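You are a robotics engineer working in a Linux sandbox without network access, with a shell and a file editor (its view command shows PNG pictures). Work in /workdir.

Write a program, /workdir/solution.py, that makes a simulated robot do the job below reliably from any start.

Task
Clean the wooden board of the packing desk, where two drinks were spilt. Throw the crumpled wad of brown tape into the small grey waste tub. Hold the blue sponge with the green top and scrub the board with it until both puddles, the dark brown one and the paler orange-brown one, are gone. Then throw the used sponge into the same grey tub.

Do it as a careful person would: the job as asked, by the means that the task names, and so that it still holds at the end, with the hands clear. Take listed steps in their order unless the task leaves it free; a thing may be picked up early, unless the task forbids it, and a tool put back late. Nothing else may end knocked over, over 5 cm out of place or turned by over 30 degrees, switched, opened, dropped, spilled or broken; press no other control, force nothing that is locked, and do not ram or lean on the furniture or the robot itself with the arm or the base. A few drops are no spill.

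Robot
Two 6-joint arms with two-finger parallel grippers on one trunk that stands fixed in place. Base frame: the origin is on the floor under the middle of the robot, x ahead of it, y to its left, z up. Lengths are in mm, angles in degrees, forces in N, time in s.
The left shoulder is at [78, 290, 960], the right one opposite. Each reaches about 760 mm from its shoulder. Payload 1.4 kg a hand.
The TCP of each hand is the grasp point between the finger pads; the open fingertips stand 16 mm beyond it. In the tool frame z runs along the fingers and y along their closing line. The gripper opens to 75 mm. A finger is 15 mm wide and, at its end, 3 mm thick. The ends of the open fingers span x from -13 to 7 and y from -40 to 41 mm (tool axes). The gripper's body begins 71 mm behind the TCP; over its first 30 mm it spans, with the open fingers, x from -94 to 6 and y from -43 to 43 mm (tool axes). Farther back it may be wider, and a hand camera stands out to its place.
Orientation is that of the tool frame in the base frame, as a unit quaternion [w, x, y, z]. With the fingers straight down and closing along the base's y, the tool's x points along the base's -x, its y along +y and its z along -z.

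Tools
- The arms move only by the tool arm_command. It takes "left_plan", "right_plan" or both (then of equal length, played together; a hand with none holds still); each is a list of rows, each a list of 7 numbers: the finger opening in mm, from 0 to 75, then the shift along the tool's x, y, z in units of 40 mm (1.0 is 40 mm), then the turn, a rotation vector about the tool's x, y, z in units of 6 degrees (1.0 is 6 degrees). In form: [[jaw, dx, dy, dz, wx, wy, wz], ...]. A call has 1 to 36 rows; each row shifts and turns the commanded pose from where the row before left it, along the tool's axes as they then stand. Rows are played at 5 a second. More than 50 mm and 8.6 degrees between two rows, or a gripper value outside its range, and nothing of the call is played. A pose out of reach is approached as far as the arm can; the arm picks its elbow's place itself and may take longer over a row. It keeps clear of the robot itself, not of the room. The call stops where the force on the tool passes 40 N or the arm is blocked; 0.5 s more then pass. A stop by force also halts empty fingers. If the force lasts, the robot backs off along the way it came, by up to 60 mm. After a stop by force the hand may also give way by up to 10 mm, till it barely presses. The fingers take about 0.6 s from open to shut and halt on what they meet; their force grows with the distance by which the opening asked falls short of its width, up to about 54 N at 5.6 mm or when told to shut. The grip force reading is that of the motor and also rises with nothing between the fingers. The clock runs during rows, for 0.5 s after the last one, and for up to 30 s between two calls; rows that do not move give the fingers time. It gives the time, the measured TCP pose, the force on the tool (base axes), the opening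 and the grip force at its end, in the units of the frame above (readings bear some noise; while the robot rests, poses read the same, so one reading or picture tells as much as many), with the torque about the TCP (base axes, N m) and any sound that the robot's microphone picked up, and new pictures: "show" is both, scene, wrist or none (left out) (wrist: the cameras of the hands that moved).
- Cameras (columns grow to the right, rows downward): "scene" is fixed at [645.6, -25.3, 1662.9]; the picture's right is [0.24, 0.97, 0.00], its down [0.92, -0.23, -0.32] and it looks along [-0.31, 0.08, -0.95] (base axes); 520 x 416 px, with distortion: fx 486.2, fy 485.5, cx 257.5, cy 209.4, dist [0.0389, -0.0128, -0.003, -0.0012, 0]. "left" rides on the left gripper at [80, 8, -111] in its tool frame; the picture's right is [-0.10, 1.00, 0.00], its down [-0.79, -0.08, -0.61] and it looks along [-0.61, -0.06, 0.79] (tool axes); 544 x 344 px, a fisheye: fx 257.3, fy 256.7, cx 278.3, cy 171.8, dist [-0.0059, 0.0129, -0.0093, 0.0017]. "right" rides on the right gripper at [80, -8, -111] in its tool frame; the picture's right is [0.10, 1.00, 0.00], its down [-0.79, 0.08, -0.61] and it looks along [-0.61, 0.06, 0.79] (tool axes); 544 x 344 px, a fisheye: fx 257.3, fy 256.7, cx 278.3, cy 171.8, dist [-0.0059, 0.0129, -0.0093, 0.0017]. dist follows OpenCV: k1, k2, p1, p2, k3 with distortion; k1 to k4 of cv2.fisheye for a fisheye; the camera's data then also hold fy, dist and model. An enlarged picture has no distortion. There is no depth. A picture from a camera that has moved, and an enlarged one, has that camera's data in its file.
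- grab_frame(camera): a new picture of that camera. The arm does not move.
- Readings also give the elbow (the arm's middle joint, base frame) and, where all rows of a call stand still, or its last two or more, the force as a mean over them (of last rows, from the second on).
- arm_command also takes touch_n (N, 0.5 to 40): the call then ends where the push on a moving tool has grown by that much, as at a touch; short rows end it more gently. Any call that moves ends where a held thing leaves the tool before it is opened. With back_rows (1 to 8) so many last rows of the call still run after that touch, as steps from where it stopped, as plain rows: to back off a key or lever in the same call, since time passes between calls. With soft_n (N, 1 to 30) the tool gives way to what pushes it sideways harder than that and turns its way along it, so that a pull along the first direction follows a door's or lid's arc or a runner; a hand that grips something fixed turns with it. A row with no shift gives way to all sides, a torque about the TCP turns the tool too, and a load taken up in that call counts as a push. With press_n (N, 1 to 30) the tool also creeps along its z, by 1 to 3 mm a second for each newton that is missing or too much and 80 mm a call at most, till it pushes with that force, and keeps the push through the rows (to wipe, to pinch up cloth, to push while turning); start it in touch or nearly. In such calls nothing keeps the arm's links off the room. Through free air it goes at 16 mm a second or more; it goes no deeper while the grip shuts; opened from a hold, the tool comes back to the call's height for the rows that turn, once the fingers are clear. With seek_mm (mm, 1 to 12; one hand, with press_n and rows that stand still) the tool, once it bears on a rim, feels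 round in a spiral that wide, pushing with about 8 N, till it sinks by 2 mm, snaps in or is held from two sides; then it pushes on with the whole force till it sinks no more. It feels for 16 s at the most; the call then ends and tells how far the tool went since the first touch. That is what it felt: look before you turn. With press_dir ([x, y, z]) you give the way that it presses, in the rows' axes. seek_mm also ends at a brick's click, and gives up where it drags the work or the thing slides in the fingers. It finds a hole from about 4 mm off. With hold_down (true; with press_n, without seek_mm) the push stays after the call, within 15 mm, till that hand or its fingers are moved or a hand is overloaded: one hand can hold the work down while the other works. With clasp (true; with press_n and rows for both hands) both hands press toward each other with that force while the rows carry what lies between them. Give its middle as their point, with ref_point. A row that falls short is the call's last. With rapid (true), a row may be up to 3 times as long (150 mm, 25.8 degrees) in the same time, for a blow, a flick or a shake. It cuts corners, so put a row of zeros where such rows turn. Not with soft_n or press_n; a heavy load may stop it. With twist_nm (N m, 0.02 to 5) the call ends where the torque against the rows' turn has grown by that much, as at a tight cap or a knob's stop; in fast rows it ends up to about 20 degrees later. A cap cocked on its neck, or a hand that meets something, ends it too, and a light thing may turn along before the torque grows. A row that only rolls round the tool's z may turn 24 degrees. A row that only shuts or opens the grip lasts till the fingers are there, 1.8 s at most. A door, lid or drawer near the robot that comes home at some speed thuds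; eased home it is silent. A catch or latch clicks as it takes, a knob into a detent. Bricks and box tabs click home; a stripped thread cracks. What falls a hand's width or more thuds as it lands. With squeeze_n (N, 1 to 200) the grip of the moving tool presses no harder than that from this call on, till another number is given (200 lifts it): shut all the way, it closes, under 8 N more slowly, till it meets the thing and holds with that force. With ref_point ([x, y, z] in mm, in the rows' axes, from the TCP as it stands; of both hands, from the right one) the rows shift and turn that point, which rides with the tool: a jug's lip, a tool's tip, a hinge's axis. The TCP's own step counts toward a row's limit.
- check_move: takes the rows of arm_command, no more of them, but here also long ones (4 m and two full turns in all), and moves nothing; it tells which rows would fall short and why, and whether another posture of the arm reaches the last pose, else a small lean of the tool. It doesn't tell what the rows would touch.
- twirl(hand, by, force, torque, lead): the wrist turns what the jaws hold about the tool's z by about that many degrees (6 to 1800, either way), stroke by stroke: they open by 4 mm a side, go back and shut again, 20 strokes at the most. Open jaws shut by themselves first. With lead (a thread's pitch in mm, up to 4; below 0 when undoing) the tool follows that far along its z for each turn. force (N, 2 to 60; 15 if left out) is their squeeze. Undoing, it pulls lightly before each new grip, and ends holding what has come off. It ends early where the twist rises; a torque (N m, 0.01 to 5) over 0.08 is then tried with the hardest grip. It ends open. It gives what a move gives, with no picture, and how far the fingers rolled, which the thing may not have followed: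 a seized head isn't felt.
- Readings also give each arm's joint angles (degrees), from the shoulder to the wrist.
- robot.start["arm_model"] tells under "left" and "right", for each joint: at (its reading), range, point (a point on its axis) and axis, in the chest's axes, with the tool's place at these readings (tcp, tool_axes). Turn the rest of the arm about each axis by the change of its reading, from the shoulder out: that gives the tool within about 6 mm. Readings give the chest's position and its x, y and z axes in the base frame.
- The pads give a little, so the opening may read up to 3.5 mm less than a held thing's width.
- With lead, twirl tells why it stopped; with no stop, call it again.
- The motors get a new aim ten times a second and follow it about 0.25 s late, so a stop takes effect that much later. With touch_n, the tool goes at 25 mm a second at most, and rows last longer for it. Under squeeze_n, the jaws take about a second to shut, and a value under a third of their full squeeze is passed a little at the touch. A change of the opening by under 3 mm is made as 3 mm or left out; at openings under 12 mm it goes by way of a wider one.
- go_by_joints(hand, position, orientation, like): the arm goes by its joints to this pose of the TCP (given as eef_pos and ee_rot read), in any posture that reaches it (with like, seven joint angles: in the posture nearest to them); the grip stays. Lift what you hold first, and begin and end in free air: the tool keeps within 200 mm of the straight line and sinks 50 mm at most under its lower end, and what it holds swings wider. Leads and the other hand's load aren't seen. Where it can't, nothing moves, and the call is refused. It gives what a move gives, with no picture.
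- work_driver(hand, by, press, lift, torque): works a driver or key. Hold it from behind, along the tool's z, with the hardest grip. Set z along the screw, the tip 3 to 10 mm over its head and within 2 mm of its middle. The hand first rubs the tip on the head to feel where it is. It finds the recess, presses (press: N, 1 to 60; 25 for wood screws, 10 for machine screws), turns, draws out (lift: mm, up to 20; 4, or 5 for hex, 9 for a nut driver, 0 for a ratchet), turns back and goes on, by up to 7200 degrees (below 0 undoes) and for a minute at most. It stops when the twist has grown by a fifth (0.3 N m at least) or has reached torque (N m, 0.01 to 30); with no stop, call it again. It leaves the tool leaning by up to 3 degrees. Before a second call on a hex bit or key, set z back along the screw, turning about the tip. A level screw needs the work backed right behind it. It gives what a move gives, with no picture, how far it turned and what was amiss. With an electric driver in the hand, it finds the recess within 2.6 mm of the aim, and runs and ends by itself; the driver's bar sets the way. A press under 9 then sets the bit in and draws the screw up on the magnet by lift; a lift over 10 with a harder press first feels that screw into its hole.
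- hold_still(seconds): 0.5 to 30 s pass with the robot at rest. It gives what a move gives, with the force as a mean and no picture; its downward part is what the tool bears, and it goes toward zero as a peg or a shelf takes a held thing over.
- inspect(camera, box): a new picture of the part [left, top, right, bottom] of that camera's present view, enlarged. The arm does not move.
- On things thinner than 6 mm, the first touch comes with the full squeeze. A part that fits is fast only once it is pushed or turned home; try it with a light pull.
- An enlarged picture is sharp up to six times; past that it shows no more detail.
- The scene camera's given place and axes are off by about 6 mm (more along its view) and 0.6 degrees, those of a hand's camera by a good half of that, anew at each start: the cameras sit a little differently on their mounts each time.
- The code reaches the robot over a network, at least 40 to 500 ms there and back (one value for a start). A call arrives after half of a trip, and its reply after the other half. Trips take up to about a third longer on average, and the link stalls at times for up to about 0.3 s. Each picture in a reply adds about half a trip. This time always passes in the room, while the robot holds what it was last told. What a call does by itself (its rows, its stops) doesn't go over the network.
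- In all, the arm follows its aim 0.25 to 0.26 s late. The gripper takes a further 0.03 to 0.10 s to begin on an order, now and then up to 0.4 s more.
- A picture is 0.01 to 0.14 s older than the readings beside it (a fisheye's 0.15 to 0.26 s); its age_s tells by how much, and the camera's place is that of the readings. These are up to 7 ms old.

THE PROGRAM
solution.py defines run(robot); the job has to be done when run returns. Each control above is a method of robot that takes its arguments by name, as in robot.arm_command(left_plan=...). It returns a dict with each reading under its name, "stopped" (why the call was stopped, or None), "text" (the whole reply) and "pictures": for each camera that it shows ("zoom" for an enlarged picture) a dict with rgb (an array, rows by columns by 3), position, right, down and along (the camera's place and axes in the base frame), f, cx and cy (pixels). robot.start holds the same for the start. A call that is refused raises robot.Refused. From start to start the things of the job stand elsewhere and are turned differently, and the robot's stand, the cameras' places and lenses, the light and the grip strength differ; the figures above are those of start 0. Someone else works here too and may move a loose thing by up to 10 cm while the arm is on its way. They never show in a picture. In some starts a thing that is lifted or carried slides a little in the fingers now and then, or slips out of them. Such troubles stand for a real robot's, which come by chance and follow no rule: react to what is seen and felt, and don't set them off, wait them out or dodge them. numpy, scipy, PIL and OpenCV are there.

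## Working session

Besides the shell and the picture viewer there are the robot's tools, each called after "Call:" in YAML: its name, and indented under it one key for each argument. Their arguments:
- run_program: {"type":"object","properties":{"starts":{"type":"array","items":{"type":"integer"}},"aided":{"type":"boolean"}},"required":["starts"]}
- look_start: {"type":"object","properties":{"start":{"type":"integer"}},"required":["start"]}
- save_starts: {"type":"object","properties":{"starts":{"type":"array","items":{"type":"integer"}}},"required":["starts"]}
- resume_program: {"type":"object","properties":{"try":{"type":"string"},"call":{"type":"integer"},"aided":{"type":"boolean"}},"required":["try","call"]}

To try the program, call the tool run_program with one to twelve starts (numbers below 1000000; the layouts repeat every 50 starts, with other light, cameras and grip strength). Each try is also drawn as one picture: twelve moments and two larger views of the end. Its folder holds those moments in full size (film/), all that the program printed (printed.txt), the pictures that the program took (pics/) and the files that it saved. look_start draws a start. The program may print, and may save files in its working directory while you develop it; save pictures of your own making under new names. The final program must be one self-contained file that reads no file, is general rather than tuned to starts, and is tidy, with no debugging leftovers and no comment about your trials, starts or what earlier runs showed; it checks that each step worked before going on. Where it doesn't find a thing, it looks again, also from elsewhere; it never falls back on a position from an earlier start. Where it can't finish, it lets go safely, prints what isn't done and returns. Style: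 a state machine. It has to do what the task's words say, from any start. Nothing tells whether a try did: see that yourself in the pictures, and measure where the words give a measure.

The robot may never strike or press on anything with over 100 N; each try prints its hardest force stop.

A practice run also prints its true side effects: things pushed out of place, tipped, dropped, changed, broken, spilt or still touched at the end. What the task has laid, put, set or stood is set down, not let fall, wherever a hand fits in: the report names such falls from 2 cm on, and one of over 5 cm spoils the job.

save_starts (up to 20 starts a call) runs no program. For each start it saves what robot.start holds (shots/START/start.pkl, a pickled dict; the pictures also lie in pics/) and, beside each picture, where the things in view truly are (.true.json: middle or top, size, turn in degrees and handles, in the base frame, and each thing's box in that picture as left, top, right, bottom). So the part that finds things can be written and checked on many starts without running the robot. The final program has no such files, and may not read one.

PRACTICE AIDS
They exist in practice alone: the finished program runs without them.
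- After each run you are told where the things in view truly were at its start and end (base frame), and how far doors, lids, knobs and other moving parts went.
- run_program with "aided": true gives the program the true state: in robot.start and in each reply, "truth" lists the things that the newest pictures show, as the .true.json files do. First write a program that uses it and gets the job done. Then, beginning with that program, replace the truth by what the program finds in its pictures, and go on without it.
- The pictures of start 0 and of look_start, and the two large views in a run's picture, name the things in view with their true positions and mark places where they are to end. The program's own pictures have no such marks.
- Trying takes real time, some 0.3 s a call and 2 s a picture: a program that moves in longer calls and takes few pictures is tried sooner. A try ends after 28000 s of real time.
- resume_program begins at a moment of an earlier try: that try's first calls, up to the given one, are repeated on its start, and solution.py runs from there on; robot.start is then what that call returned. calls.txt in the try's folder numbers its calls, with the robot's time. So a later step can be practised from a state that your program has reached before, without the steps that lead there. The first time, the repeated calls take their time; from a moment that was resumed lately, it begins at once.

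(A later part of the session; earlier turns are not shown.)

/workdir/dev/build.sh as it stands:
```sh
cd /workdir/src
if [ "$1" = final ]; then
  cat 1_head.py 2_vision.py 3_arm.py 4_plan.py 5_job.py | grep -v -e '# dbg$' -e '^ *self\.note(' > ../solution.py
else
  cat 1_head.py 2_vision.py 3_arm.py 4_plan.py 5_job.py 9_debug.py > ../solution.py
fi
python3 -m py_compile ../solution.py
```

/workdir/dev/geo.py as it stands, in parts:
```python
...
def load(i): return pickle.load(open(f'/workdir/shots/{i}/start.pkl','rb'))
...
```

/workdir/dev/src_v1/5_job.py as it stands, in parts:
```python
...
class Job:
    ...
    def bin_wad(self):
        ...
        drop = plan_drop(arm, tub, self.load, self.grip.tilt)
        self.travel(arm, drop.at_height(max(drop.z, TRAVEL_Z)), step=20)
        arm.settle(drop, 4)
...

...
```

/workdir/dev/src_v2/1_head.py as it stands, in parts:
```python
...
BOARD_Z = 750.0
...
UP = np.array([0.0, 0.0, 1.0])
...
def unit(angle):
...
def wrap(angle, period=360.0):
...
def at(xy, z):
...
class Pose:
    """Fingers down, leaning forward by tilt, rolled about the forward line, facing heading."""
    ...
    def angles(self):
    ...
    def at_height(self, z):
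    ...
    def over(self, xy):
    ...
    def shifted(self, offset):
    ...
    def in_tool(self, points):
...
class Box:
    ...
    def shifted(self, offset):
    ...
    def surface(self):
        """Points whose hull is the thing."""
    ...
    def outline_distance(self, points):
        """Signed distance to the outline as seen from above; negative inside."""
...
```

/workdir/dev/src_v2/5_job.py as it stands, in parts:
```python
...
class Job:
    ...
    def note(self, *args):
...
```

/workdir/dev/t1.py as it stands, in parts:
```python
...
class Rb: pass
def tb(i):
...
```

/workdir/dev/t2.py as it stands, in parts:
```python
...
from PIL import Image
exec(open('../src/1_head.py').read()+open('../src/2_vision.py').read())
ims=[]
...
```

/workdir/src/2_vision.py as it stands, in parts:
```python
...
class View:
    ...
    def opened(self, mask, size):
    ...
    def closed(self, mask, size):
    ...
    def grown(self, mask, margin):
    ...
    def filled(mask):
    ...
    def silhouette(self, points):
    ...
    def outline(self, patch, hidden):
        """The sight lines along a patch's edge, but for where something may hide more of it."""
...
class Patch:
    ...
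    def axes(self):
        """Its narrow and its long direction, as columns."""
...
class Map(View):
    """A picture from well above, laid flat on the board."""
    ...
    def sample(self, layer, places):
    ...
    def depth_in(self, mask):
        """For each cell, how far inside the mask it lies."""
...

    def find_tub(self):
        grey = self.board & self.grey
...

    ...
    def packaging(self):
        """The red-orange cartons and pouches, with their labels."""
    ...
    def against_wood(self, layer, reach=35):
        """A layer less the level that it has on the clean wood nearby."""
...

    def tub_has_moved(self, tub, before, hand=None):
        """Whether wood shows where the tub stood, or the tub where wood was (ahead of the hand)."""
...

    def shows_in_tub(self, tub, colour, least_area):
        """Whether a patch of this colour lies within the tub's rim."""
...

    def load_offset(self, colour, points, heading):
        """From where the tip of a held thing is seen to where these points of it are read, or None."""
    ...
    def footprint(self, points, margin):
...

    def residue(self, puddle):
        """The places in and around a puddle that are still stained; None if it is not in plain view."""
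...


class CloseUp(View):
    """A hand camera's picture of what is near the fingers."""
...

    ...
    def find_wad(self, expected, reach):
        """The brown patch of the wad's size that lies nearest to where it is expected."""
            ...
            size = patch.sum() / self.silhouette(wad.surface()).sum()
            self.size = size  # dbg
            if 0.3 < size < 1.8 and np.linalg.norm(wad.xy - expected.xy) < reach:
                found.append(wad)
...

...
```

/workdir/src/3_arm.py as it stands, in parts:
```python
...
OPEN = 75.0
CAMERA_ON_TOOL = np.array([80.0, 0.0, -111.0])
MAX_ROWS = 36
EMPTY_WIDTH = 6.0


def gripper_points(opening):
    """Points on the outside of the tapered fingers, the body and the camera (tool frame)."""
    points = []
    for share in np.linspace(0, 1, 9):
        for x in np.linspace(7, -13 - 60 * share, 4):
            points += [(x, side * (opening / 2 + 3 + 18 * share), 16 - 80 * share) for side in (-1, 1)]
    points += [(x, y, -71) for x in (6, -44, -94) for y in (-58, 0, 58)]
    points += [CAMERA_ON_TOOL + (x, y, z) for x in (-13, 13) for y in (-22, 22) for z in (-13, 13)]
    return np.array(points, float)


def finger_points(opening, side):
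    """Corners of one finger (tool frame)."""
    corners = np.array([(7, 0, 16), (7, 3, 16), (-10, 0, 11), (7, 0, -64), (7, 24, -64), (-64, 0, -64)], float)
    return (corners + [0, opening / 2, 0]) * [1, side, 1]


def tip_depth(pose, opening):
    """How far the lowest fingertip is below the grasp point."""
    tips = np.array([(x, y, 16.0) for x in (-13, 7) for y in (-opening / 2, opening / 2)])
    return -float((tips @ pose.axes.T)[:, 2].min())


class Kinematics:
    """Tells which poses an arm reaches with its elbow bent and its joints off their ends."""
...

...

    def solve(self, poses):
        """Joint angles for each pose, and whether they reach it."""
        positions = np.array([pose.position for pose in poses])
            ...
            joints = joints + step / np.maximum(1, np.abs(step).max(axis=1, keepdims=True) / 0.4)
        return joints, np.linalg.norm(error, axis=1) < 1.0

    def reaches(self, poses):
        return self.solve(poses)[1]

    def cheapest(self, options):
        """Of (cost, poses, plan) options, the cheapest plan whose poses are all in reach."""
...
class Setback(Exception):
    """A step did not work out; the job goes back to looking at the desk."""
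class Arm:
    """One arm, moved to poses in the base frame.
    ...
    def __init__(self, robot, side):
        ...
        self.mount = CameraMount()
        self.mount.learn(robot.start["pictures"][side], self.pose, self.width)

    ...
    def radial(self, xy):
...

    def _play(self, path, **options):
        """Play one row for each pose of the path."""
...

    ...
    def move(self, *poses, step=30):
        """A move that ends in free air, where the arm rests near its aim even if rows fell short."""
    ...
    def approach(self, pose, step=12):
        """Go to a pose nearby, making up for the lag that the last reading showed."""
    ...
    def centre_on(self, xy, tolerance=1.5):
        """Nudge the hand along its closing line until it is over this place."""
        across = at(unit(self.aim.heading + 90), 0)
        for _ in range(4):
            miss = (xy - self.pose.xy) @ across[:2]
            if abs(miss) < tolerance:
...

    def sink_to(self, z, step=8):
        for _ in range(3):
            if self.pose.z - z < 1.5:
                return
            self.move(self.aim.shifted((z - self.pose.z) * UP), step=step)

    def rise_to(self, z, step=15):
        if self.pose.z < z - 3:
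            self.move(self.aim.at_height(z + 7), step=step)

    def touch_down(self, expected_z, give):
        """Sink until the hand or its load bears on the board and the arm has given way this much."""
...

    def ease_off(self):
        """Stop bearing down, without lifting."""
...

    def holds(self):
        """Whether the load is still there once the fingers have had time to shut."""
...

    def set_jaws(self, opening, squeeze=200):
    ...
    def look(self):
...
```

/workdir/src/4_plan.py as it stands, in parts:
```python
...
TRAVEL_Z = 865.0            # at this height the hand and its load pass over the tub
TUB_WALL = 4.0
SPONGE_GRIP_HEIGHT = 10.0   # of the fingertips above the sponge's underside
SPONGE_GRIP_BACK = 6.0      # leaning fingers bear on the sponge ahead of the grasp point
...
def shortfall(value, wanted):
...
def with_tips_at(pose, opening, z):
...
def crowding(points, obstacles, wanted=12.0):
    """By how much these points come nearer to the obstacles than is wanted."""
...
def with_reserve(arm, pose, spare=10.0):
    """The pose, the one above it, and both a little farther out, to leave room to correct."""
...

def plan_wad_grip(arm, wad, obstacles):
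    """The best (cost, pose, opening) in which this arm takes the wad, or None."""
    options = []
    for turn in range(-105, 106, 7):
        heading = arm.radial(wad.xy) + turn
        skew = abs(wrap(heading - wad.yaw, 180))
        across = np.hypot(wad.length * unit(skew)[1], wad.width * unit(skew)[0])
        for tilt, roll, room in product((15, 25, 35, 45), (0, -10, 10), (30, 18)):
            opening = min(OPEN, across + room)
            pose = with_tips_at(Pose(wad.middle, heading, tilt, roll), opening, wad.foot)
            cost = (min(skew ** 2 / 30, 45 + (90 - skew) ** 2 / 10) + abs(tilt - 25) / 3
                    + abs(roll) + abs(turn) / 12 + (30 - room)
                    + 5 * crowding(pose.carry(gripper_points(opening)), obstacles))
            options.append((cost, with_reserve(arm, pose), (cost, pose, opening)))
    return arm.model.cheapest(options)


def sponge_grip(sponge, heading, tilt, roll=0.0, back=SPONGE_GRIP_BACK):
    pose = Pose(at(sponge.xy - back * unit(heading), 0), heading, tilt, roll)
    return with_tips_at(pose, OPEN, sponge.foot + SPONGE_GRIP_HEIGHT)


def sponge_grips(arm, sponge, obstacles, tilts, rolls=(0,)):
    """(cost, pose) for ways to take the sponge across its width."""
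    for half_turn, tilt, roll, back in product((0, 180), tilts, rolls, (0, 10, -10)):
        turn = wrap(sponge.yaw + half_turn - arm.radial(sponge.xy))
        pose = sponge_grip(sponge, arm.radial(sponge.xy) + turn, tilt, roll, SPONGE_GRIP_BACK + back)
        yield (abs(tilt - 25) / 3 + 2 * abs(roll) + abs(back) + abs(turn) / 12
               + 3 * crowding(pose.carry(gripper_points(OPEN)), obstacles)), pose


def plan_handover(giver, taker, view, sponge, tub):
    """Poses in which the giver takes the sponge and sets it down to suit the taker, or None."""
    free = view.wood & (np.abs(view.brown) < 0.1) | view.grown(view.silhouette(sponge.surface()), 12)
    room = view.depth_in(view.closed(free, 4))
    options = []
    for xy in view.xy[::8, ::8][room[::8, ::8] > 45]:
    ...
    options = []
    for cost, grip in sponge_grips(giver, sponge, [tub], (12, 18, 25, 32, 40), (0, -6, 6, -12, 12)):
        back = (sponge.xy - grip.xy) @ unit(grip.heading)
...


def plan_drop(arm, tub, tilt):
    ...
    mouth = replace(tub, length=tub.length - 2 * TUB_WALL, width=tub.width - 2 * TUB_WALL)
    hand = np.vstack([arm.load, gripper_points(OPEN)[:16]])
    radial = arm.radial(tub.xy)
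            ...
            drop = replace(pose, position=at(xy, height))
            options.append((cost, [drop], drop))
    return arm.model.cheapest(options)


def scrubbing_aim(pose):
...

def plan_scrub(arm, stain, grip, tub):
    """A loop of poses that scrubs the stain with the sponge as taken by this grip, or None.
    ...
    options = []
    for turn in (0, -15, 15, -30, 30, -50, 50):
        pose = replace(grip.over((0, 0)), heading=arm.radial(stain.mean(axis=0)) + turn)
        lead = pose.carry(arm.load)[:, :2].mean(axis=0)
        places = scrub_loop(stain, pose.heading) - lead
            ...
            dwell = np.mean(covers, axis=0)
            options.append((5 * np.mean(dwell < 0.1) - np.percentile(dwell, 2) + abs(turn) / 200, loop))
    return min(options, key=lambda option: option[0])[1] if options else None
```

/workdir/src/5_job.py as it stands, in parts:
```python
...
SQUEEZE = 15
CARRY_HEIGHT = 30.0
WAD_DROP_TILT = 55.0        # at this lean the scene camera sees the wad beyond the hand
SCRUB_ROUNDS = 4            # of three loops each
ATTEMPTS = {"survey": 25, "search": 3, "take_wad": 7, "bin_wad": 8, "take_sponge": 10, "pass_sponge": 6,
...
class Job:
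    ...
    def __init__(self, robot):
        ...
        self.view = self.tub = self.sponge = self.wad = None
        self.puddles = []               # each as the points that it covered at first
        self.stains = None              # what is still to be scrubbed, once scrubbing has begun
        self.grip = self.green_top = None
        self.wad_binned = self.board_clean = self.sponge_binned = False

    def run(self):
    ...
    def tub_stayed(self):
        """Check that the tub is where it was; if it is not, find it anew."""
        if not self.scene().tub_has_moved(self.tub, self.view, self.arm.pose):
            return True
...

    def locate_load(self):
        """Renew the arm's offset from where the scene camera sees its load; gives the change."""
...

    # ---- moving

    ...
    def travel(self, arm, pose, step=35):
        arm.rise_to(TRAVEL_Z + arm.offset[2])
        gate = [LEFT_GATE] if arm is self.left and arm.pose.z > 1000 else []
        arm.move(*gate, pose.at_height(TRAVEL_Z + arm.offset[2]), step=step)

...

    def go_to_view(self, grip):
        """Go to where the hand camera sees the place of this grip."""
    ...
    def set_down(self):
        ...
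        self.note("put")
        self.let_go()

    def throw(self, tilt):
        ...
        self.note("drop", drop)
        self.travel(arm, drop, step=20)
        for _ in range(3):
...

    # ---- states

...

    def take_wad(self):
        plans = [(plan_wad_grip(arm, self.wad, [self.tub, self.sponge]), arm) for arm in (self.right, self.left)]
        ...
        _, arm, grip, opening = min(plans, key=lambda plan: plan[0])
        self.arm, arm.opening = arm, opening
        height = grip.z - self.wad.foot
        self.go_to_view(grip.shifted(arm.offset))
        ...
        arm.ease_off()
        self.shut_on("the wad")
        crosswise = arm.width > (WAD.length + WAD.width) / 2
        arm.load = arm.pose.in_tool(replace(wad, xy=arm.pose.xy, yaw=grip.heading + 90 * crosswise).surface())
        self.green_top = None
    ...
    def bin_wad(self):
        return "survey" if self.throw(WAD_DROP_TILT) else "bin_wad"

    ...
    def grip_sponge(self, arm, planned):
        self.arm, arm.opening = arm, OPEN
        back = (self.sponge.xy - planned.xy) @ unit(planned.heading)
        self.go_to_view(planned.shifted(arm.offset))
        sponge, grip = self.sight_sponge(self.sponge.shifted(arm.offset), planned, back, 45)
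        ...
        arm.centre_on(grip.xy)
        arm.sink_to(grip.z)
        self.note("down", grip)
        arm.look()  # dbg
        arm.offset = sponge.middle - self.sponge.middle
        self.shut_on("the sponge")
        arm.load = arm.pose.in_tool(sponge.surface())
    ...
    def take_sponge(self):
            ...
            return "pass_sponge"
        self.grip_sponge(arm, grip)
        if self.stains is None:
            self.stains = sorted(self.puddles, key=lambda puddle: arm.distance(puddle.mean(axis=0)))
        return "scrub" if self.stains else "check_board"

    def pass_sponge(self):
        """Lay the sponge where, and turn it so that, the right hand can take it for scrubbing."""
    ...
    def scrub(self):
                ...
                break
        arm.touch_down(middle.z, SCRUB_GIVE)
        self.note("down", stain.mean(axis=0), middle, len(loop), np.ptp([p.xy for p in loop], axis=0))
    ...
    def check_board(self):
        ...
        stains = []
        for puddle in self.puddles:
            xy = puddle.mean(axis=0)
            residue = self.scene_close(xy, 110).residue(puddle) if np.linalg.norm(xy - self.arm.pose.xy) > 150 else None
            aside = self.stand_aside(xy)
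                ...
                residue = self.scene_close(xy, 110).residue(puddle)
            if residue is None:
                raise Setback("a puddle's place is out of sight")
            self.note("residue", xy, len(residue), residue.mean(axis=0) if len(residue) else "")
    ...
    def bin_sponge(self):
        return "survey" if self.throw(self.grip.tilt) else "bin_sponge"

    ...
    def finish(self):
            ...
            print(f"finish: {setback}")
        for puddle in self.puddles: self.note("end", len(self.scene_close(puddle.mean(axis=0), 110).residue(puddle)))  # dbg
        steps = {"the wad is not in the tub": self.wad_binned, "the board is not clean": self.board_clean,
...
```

```bash
cd /workdir && cp -r src dev/src_v3 && python3 - <<'EOF'
import re
def sub(f,a,b):
    s=open(f).read(); assert s.count(a)==1,(f,a,s.count(a)); open(f,'w').write(s.replace(a,b))
def between(f,a,b,new):
    s=open(f).read(); i=s.index(a); j=s.index(b,i) if b else len(s); open(f,'w').write(s[:i]+new+s[j:])
V='src/2_vision.py';A='src/3_arm.py';P='src/4_plan.py';J='src/5_job.py'
between(V,'    def tub_has_moved','    def shows_in_tub','''    def tub_has_moved(self, tub, before, in_the_way=None):
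        """Whether wood shows where the tub stood, or the tub where wood was."""
        place = self.silhouette(tub.surface())
        taken = before.wood & self.grey & ~self.wood & self.grown(place, 40) & ~place
        if in_the_way is not None:
            taken &= ~self.grown(self.silhouette(in_the_way), 25)
        changed = place & self.wood & ~before.wood | taken
        return bool(self.patches(self.opened(changed, 6), 300))

''')
sub(V,'''    def find_tub(self):''','''    def room(self, ignored=None):
        """For each cell, how far the bare wood reaches around it."""
        free = self.wood & (np.abs(self.brown) < 0.1)
        if ignored:
            free |= self.grown(self.silhouette(ignored.surface()), 12)
        return self.depth_in(self.closed(free, 4))

    def find_tub(self):''')
between(V,'    def residue(self','class CloseUp','''    def tint(self):
        return cv2.GaussianBlur(self.against_wood(self.brown, 60).astype("f4"), (0, 0), 1.5 / self.cell)

    def residue(self, puddle, before):
        """The places in and around a puddle that are still stained; None if it is not in plain view."""
        bare = self.wood | (self.brown > 0)
        if bare[self.footprint(puddle, 3)].mean() < 0.98:
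            return None
        figure = before.wood & ~self.footprint(puddle, 5) & ~self.grown(before.tint() > 0.07, 5)
        tint = self.tint() - np.where(figure, np.maximum(before.tint(), 0), 0)
        zone = self.footprint(puddle, 55) & (self.depth_in(self.filled(bare)) > 5)
        zone &= ~self.grown(self.packaging(), 8)
        grain = 1.5 * np.median(np.abs(tint[zone]))
        patches = self.patches(zone & (tint > np.clip(4 * grain, 0.022, 0.04)), 12)
        self.dbg = tint, zone, grain  # dbg
        return self.xy[np.any(patches, axis=0)] if patches else np.empty((0, 2))


''')
sub(V,"            self.size = size  # dbg\n","")

between(A,'def gripper_points','def finger_points','''def gripper_points(opening):
    """Points on the outside of the tapered fingers, the body and the camera (tool frame)."""
    points = []
    for share in np.linspace(0, 1, 17):
        for x in np.linspace(7, -13 - 60 * share, 4):
            points += [(x, side * (opening / 2 + 3 + 21 * share), 16 - 80 * share) for side in (-1, 1)]
    points += [(x, y, -71) for x in (6, -44, -94) for y in (-52, 0, 52)]
    points += [CAMERA_ON_TOOL + (x, y, z) for x in (-13, 13) for y in (-22, 22) for z in (-13, 13)]
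    return np.array(points, float)


def fingertips(opening):
    return np.array([(x, y, 16.0) for x in (-13, 7) for y in (-opening / 2, opening / 2)])


''')
between(A,'    tips = np.array([(x, y, 16.0)','class Kinematics','''    return -float((fingertips(opening) @ pose.axes.T)[:, 2].min())


''')
sub(A,'EMPTY_WIDTH = 6.0\n','EMPTY_WIDTH = 6.0\nNEAREST_X = (255.0, 200.0)      # for the TCP and the camera, to stay off the robot\'s stand\n')
sub(A,'''    def solve(self, poses):
        """Joint angles for each pose, and whether they reach it."""''','''    def reaches(self, poses):
        """For each pose, whether the arm can take it.""" ''')
sub(A,'it.""" \n','it."""\n')
sub(A,'''        return joints, np.linalg.norm(error, axis=1) < 1.0

    def reaches(self, poses):
        return self.solve(poses)[1]
''','''        ahead = np.column_stack([positions[:, 0], (positions + axes @ CAMERA_ON_TOOL)[:, 0]])
        return (np.linalg.norm(error, axis=1) < 1.0) & (ahead > NEAREST_X).all(axis=1)
''')
sub(A,'''    def _play(self''','''    def outline(self):
        """Points whose hull holds the hand and the forearm."""
        joints = [self.pose.carry(WRIST_ON_TOOL), self.reply[f"{self.side}_elbow"]]
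        cube = np.array(list(product((-45, 45), repeat=3)))
        return np.vstack([self.pose.carry(gripper_points(self.width)), *(cube + joint for joint in joints)])

    def _play(self''')
sub(A,'MAX_ROWS = 36','WRIST_ON_TOOL = np.array([-44.0, 0.0, -190.0])\nMAX_ROWS = 36')
between(A,'    def sink_to','    def rise_to','''    def sink_to(self, z, step=8):
        """Sink through free air to this height."""
        for _ in range(4):
            if self.pose.z - z < 1.0:
                return
            self.move(self.aim.shifted((z - self.pose.z) * UP), step=step)
        if self.pose.z - z > 4:
            raise Setback(f"something is under the {self.side} hand")

''')
between(A,'    def ease_off','    def holds','')

between(P,'def plan_wad_grip','def sponge_grip(','''def plan_wad_grip(arm, wad, obstacles):
    """The best (cost, pose, opening) in which this arm takes the wad, or None."""
    options = []
    for turn in range(-105, 106, 7):
        heading = arm.radial(wad.xy) + turn
        skew = abs(wrap(heading - wad.yaw, 180))
        across = np.hypot(wad.length * unit(skew)[1], wad.width * unit(skew)[0])
        for tilt, roll, (room, aside) in product((15, 25, 35, 45), (0, -10, 10),
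                                                 ((30, 0), (18, 0), (22, -6), (22, 6))):
            opening = min(OPEN, across + room)
            pose = Pose(at(wad.xy + aside * unit(heading + 90), 0), heading, tilt, roll)
            pose = with_tips_at(pose, opening, wad.foot + WAD_GRIP_HEIGHT)
            cost = (min(skew ** 2 / 30, 60 + (90 - skew) ** 2 / 10) + abs(tilt - 25) / 3
                    + abs(roll) + abs(turn) / 12 + (30 - room) + 2 * abs(aside)
                    + 5 * crowding(pose.carry(gripper_points(opening)), obstacles))
            options.append((cost, with_reserve(arm, pose), (cost, pose, opening)))
    return arm.model.cheapest(options)


def plan_feel(arm, grip, view, obstacles):
    """A pose like the grip in which the shut fingers touch bare wood close by, or None."""
    room = view.room()
    options = []
    for distance, angle in product((45, 60, 80, 110), range(0, 360, 20)):
        pose = with_tips_at(grip.over(grip.xy + distance * unit(angle)), 0, BOARD_Z)
        cost = (distance / 5 + 2 * shortfall(view.sample(room, pose.carry(fingertips(0))).min(), 20)
                + 3 * crowding(pose.carry(gripper_points(0)), obstacles, 15))
        options.append((cost, with_reserve(arm, pose), pose))
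    return arm.model.cheapest(options)


''')
sub(P,'SPONGE_GRIP_HEIGHT = 10.0   # of the fingertips above the sponge\'s underside','WAD_GRIP_HEIGHT = 3.0       # of the fingertips above the board\nSPONGE_GRIP_HEIGHT = 10.0')
sub(P,'''    free = view.wood & (np.abs(view.brown) < 0.1) | view.grown(view.silhouette(sponge.surface()), 12)
    room = view.depth_in(view.closed(free, 4))
''','''    room = view.room(ignored=sponge)
''')
sub(P,'(12, 18, 25, 32, 40)','(4, 12, 18, 25, 32, 40, 48)')
sub(P,'gripper_points(OPEN)[:16]','fingertips(OPEN)')
sub(P,'''            options.append((cost, [drop], drop))
''','''            options += [(cost, with_reserve(arm, drop, 20), drop), (cost + 8, [drop], drop)]
''')
sub(P,'def plan_scrub(arm, stain, grip, tub):','def plan_scrub(arm, stain, grip, tub, headings):')
sub(P,'''    for turn in (0, -15, 15, -30, 30, -50, 50):
        pose = replace(grip.over((0, 0)), heading=arm.radial(stain.mean(axis=0)) + turn)
''','''    for heading in headings:
        pose = replace(grip.over((0, 0)), heading=heading)
        turn = heading - arm.radial(stain.mean(axis=0))
''')
sub(P,'abs(turn) / 200','abs(turn) / 100')

sub(J,'WAD_DROP_TILT = 55.0        # at this lean the scene camera sees the wad beyond the hand\n','')
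sub(J,'''        self.puddles = []               # each as the points that it covered at first
''','''        self.puddles = []               # each as the points that it covered at first
        self.unscrubbed = None          # a close view of each puddle
''')
sub(J,'''        self.grip = self.green_top = None
''','''        self.grip = self.green_top = None
        self.opening = OPEN             # with which the hand came down round its load
''')
sub(J,'tub_has_moved(self.tub, self.view, self.arm.pose)','tub_has_moved(self.tub, self.view, self.arm.outline())')
between(J,'    def locate_load','    # ---- moving','''    def locate_sponge(self):
        """Renew the arm's offset from where the scene camera sees the held sponge; gives the change."""
        arm = self.arm
        view = self.scene_close(arm.pose.xy - arm.offset[:2], 110)
        change = view.load_offset(view.green, arm.pose.carry(self.green_top) - arm.offset, arm.pose.heading)
        self.note("load located", change, arm.offset)
        change = np.zeros(3) if change is None else at(change, 0)
        arm.offset = arm.offset + change
        return change

''')
between(J,'    def go_to_view','    # ---- states','''    def go_to_view(self, arm, grip, opening):
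        """Go to where the hand camera sees the place of this grip."""
        self.arm = arm
        self.opening = arm.opening = opening
        back = 0.6 * (TRAVEL_Z - grip.z) * np.tan(np.radians(grip.tilt))
        above = grip.shifted(arm.offset).at_height(TRAVEL_Z)
        views = [above.over(above.xy - share * back * unit(grip.heading)) for share in (1, 0.5, 0)]
        self.travel(arm, views[np.argmax(arm.model.reaches(views))])

    def shut_on(self, name):
        arm = self.arm
        arm.set_jaws(0, SQUEEZE)
        self.note("gripped")
        if arm.width < EMPTY_WIDTH:
            raise Setback(f"the fingers missed {name}")
        self.grip = arm.pose

    def let_go(self, opening):
        """Open the hand and lift it slowly clear; True if the fingers then shut on nothing."""
        arm = self.arm
        arm.set_jaws(opening)
        arm.rise_to(arm.pose.z + 40, step=5)
        arm.set_jaws(0, SQUEEZE)
        self.note("let go")
        return arm.width < EMPTY_WIDTH

    def set_down(self):
        """Put the load on the board.  The hand swerves as it starts to rise, so it opens just after."""
        for _ in range(3):
            self.arm.touch_down(self.grip.z + 10, 7)
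            self.note("put")
            self.arm.rise_to(self.arm.pose.z + 4, step=5)
            if self.let_go(self.opening):
                return
        raise Setback("the load clings to a finger")

    def throw(self):
        """Let the load fall into the tub; False if the tub has moved meanwhile."""
        arm = self.arm
        drop = plan_drop(arm, self.tub.shifted(arm.offset), self.grip.tilt)
        if not drop:
            raise Setback("the tub is out of reach")
        self.note("drop", drop)
        self.travel(arm, drop.at_height(max(drop.z, TRAVEL_Z)), step=20)
        for _ in range(3):
            arm.approach(drop)
            if not self.tub_stayed():
                return False
            if self.green_top is not None:
                drop = drop.shifted(self.locate_sponge())
            if np.linalg.norm(drop.xy - arm.pose.xy) < 5:
                break
        self.note("release", drop)
        for _ in range(3):
            if self.let_go(OPEN):
                return True
            arm.approach(drop.shifted(15 * UP))
        raise Setback("the load clings to a finger")

''')
between(J,'        self.arm, arm.opening = arm, opening\n        height','        self.shut_on("the wad")','''        feel = plan_feel(arm, grip, self.view, [self.tub, self.sponge, self.wad])
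        if not feel:
            raise Setback("there is no room beside the wad")
        self.note("wad plan", grip, opening, feel)
        self.go_to_view(arm, grip, opening)
        self.sight_wad(45)
        arm.opening = 0
        self.travel(arm, feel.shifted(arm.offset))
        arm.move(feel.shifted(arm.offset + 30 * UP), step=15)
        arm.touch_down(feel.z + arm.offset[2], 6)
        self.note("felt", arm.pose.z - feel.z)
        if abs(arm.pose.z - feel.z) > 25:
            raise Setback("the fingers do not find the board beside the wad")
        arm.offset = at(arm.offset, arm.pose.z - feel.z)
        arm.rise_to(TRAVEL_Z)
        arm.opening = opening
        self.travel(arm, grip.shifted(arm.offset))
        for height in (62, 35):
            arm.approach(grip.shifted(arm.offset + height * UP))
            self.sight_wad(25)
        grip = grip.shifted(arm.offset)
        arm.approach(grip.shifted(25 * UP))
        arm.centre_on(grip.xy)
        arm.sink_to(grip.z)
        self.note("down", grip)
        arm.look()  # dbg
''')
sub(J,'arm.load = arm.pose.in_tool(replace(wad, xy=arm.pose.xy, yaw=grip.heading + 90 * crosswise).surface())',
'''held = replace(self.wad.shifted(arm.offset), xy=arm.pose.xy, yaw=grip.heading + 90 * crosswise)
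        arm.load = arm.pose.in_tool(held.surface())''')
sub(J,'''    def take_wad(self):''','''    def sight_wad(self, reach):
        """Renew the arm's offset from where its camera sees the wad."""
        arm = self.arm
        wad = arm.look().find_wad(self.wad.shifted(arm.offset), reach)
        self.note("wad seen", wad)
        if not wad or abs(wrap(wad.yaw - self.wad.yaw, 180)) > 25:
            raise Setback("the wad is not where it was")
        arm.offset = wad.middle - self.wad.middle

    def take_wad(self):''')
sub(J,'self.throw(WAD_DROP_TILT)','self.throw()')
sub(J,'self.throw(self.grip.tilt)','self.throw()')
sub(J,'''        self.arm, arm.opening = arm, OPEN
''','')
sub(J,'self.go_to_view(planned.shifted(arm.offset))','self.go_to_view(arm, planned, OPEN)')
between(J,'''        arm.sink_to(grip.z)
        self.note("down", grip)
        arm.look()  # dbg
        arm.offset = sponge''','        self.shut_on("the sponge")','''        board = grip.z - SPONGE_GRIP_HEIGHT
        arm.touch_down(board, 6)
        self.note("felt", arm.pose.z - board, grip)
        if arm.pose.z - board > 16:
            raise Setback("a finger has come down on the sponge")
        sponge = sponge.shifted((arm.pose.z - board) * UP)
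        arm.rise_to(arm.pose.z + SPONGE_GRIP_HEIGHT, step=6)
        self.note("down")
        arm.look()  # dbg
        arm.offset = sponge.middle - self.sponge.middle
''')
sub(J,'''        self.grip_sponge(arm, grip)
        if self.stains is None:
            self.stains''','''        if self.stains is None:
            self.unscrubbed = [self.scene_close(puddle.mean(axis=0), 110) for puddle in self.puddles]
        self.grip_sponge(arm, grip)
        if self.stains is None:
            self.stains''')
between(J,'''        for _ in range(4):
            loop = plan_scrub''','        arm.touch_down(middle.z','''        headings = arm.radial(stain.mean(axis=0)) + np.array([0, -15, 15, -30, 30, -50, 50])
        for _ in range(3):
            loop = plan_scrub(arm, stain + arm.offset[:2], self.grip, self.tub.shifted(arm.offset), headings)
            if not loop:
                raise Setback("a stain is out of reach")
            middle = loop[0].over(np.mean([pose.xy for pose in loop], axis=0))
            headings = [middle.heading]
            self.carry(scrubbing_aim(middle).at_height(middle.z))
            if not self.tub_stayed():
                return "scrub"
            if np.linalg.norm(self.locate_sponge()) < 5:
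                break
''')
between(J,'''        for puddle in self.puddles:
            xy = puddle.mean(axis=0)
            residue =''','            if residue is None:\n                raise','''        for puddle, before in zip(self.puddles, self.unscrubbed):
            xy = puddle.mean(axis=0)
            residue = None
            for _ in self.stand_aside(xy):
                residue = self.scene_close(xy, 110).residue(puddle, before)
                if residue is not None:
                    break
''')
sub(J,'''            self.let_go()
            return "survey"''','''            self.let_go(self.opening)
            return "survey"''')
sub(J,'for puddle in self.puddles: self.note("end", len(self.scene_close(puddle.mean(axis=0), 110).residue(puddle)))','for puddle, b in zip(self.puddles, self.unscrubbed or []): self.note("end", len(self.scene_close(puddle.mean(axis=0), 110).residue(puddle, b)))')
sub(J,'''        arm.rise_to(TRAVEL_Z + arm.offset[2])
        gate = [LEFT_GATE] if arm is self.left and arm.pose.z > 1000 else []
        arm.move(*gate, pose.at_height(TRAVEL_Z + arm.offset[2]), step=step)''','''        """Go to above this pose, high enough to pass over the tub."""
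        height = max(TRAVEL_Z + arm.offset[2], pose.z)
        arm.rise_to(height)
        gate = [LEFT_GATE] if arm is self.left and arm.pose.z > 1000 else []
        arm.move(*gate, pose.at_height(height), step=step)''')
sub(J,'self.travel(arm, drop.at_height(max(drop.z, TRAVEL_Z)), step=20)','self.travel(arm, drop, step=20)')
EOF
sh dev/build.sh; cat > dev/t3.py <<'EOF'
from t1 import *
for i in (map(int,sys.argv[1:]) if len(sys.argv)>1 else range(40)):
    t0=time.time()
    r=Rb();r.start=load(i);A={s:Arm(r,s) for s in ('left','right')}
    wad,tub,sp=tb(i); v=Map(r.start['pictures']['scene'])
    o=f'{i} '
    gs=[(plan_wad_grip(A[s],wad,[tub,sp]),s) for s in A]
    g,s=min(((g,s) for g,s in gs if g),key=lambda x:x[0][0]+8*(x[1]=='left'))
    o+=f'{s[0]}:{g[0]:.0f} sk{wrap(g[1].heading-wad.yaw,180):.0f} {g[1].angles[1:]} o{g[2]:.0f} a{np.linalg.norm(g[1].xy-wad.xy):.0f} c{tub.distance(g[1].carry(gripper_points(g[2]))).min():.0f} '
    A[s].load=g[1].in_tool(wad.surface()); d=plan_drop(A[s],tub,g[1].tilt); op=replace(tub,length=122,width=92)
    o+=f'wm{-op.outline_distance(d.carry(A[s].load)).max():.0f} | ' if d else 'NOWDROP '
    arm=A['right']
    g=arm.model.cheapest([(c,with_reserve(arm,p),(c,p)) for c,p in sponge_grips(arm,sp,[tub],[45]) if c<40])
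    if g: o+=f'direct {g[0]:.0f} turn {g[1].heading-arm.radial(sp.xy):.0f}'
    else:
        h=plan_handover(A['left'],arm,v,sp,tub)
        o+=f'hand {h[0].angles} cr{crowding(h[0].carry(gripper_points(75)),[tub]):.0f} -> {h[1].xy} {h[1].heading:.0f}' if h else 'NO HANDOVER'
    grip=sponge_grip(sp,sp.yaw,45);arm.load=grip.in_tool(sp.surface())
    d=plan_drop(arm,tub,45)
    o+=f' | r{arm.distance(tub.xy):.0f} rel{wrap(tub.yaw-arm.radial(tub.xy),180):.0f} {d.angles-[arm.radial(tub.xy),0,0]} m{-op.outline_distance(d.carry(arm.load)).max():.0f} res{int(arm.model.reaches(with_reserve(arm,d,20)).all())}' if d else ' nodrop'
    print(o,f'{time.time()-t0:.0f}s')
EOF
cd dev; nproc; seq 0 39 | xargs -P4 -n10 python3 t3.py | sort -n
```

```text
2
0 r:36 sk-0 [25. 10.] o48 a6 c12 wm31 | hand [-19.  25.   0.] cr0 -> [389. 203.] 57 | r559 rel10 [10. 45.  0.] m16 res1 7s
1 r:2 sk4 [25.  0.] o56 a0 c31 wm22 | direct 9 turn 33 | r564 rel-69 [-70.  45.  12.] m12 res1 5s
2 r:6 sk1 [25.  0.] o56 a0 c22 wm33 | hand [-21.  25.   0.] cr0 -> [448. 155.] 50 | r602 rel-0 [ 0. 45.  0.] m16 res1 6s
3 r:6 sk4 [25.  0.] o56 a0 c52 wm33 | hand [-57.  25.   0.] cr0 -> [323. 213.] -117 | r616 rel-2 [ 0. 45.  0.] m15 res1 6s
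4 r:1 sk-1 [25.  0.] o56 a0 c59 wm25 | hand [-40.  25.   0.] cr0 -> [448. 167.] 50 | r686 rel-74 [-75.  45.  48.] m14 res1 5s
5 r:5 sk2 [25.  0.] o56 a0 c16 wm29 | direct 22 turn 62 | r582 rel16 [15. 45.  0.] m15 res1 4s
6 r:2 sk-1 [25.  0.] o56 a0 c65 wm25 | direct 7 turn -2 | r662 rel-71 [-70.  45.  48.] m14 res1 6s
7 r:1 sk-1 [25.  0.] o56 a0 c41 wm32 | direct 7 turn -9 | r594 rel6 [ 5. 45.  0.] m15 res1 5s
8 r:3 sk-0 [35.  0.] o56 a0 c25 wm23 | hand [-9. 25.  0.] cr0 -> [375. 168.] 41 | r673 rel-78 [-80.  45.  48.] m13 res1 5s
9 r:0 sk-2 [25.  0.] o56 a0 c22 wm32 | hand [-84.  25.   0.] cr0 -> [420. 153.] -128 | r649 rel8 [10. 53.  0.] m13 res1 3s
10 r:0 sk-1 [25.  0.] o56 a0 c19 wm22 | hand [88. 25.  0.] cr0 -> [422. 182.] 23 | r599 rel-75 [-75.  45.  24.] m12 res1 6s
11 r:10 sk-5 [35.  0.] o56 a0 c15 wm32 | hand [-78.  25.   0.] cr0 -> [364. 168.] 42 | r662 rel-1 [ 0. 53.  0.] m14 res1 6s
12 r:3 sk2 [25.  0.] o56 a0 c75 wm24 | direct 20 turn -36 | r648 rel-71 [-70.  45.  48.] m14 res1 4s
13 r:1 sk3 [25.  0.] o56 a0 c39 wm32 | hand [-45.  25.   0.] cr0 -> [365. 215.] 59 | r619 rel4 [ 5. 45.  0.] m15 res1 5s
14 r:3 sk-4 [25.  0.] o56 a0 c60 wm23 | hand [-64.  25.   0.] cr0 -> [472. 132.] 46 | r651 rel-77 [-75.  45.  48.] m13 res1 5s
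15 r:6 sk-1 [25.  0.] o56 a0 c32 wm32 | hand [-26.  25.   0.] cr0 -> [423. -47.] 35 | r569 rel5 [ 5. 45.  0.] m16 res1 5s
16 r:1 sk2 [25.  0.] o56 a0 c24 wm22 | hand [-78.  25.   0.] cr0 -> [395. 177.] -125 | r625 rel-78 [-75.  45.  48.] m12 res1 5s
17 r:11 sk7 [35.  0.] o57 a0 c12 wm23 | direct 10 turn 37 | r636 rel-70 [-70.  45.  48.] m14 res1 4s
18 r:6 sk1 [25.  0.] o56 a0 c34 wm21 | direct 7 turn 2 | r544 rel-88 [-85.  53.  24.] m12 res1 4s
19 r:4 sk-1 [25.  0.] o56 a0 c78 wm24 | direct 8 turn -12 | r655 rel-66 [-65.  45.  48.] m13 res1 5s
20 r:1 sk-0 [25.  0.] o56 a0 c35 wm24 | hand [-48.  25.   0.] cr0 -> [472. 132.] 46 | r637 rel-73 [-75.  45.  48.] m13 res1 6s
21 r:66 sk-1 [ 45. -10.] o48 a6 c6 wm32 | direct 9 turn -25 | r543 rel7 [ 5. 45.  0.] m15 res1 4s
22 r:38 sk30 [35.  0.] o64 a0 c11 wm24 | direct 9 turn -26 | r624 rel-77 [-75.  45.  48.] m12 res1 4s
23 r:4 sk2 [25.  0.] o56 a0 c53 wm32 | direct 8 turn 16 | r574 rel2 [ 0. 45.  0.] m15 res1 4s
24 l:8 sk1 [45.  0.] o56 a0 c20 wm22 | hand [-95.  25.  12.] cr0 -> [436. 167.] 51 | r688 rel22 [20. 61.  0.] m13 res1 6s
25 r:18 sk18 [45.  0.] o59 a0 c12 wm22 | direct 16 turn 71 | r576 rel-76 [-75.  45.  24.] m11 res1 4s
26 r:1 sk4 [25.  0.] o56 a0 c25 wm22 | direct 7 turn -8 | r601 rel-75 [-75.  45.  24.] m12 res1 4s
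27 r:5 sk-1 [25.  0.] o56 a0 c59 wm22 | hand [-17.  25.   0.] cr0 -> [484. 144.] 46 | r625 rel-78 [-75.  45.  48.] m12 res1 5s
28 r:2 sk-4 [25.  0.] o56 a0 c41 wm30 | direct 8 turn -22 | r626 rel22 [20. 45.  0.] m15 res1 5s
29 r:5 sk-1 [25.  0.] o56 a0 c40 wm28 | hand [71. 25.  0.] cr0 -> [507. 121.] 28 | r664 rel30 [30. 61.  0.] m13 res1 5s
30 r:6 sk-1 [25.  0.] o56 a0 c35 wm22 | hand [-46.  25.   0.] cr0 -> [377. 143.] 54 | r597 rel-69 [-65.  53.  12.] m12 res1 7s
31 r:22 sk-3 [ 45. -10.] o56 a0 c12 wm22 | hand [-48.  25.   0.] cr0 -> [398. 122.] 21 | r685 rel-74 [-75.  45.  48.] m14 res1 7s
32 r:2 sk-1 [25.  0.] o56 a0 c25 wm30 | hand [-24.  25.   0.] cr0 -> [401. 203.] 56 | r655 rel20 [20. 53.  0.] m14 res1 5s
33 r:1 sk-2 [25.  0.] o56 a0 c32 wm28 | hand [-40.  25.   0.] cr0 -> [388. 131.] 53 | r573 rel28 [25. 45.  0.] m14 res1 6s
34 r:2 sk-1 [25.  0.] o56 a0 c41 wm22 | direct 11 turn -52 | r590 rel-72 [-70.  61.  12.] m12 res1 6s
35 r:8 sk2 [45.  0.] o56 a0 c12 wm21 | hand [-64.  25.   0.] cr0 -> [413. 191.] 54 | r616 rel-82 [-80.  45.  48.] m13 res1 5s
36 r:14 sk-7 [45.  0.] o57 a0 c51 wm22 | direct 8 turn 11 | r693 rel-68 [-70.  45.  48.] m13 res1 5s
37 r:33 sk8 [ 25. -10.] o45 a0 c12 wm30 | hand [-69.  25.   0.] cr0 -> [484. 108.] 44 | r609 rel8 [10. 45.  0.] m15 res1 6s
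38 r:2 sk1 [25.  0.] o56 a0 c40 wm22 | hand [-62.  25.   0.] cr0 -> [422. 110.] 18 | r576 rel-76 [-75.  45.  24.] m11 res1 5s
39 r:13 sk-4 [45.  0.] o56 a0 c12 wm21 | direct 8 turn 16 | r594 rel-71 [-70.  45.  24.] m11 res1 2s
```

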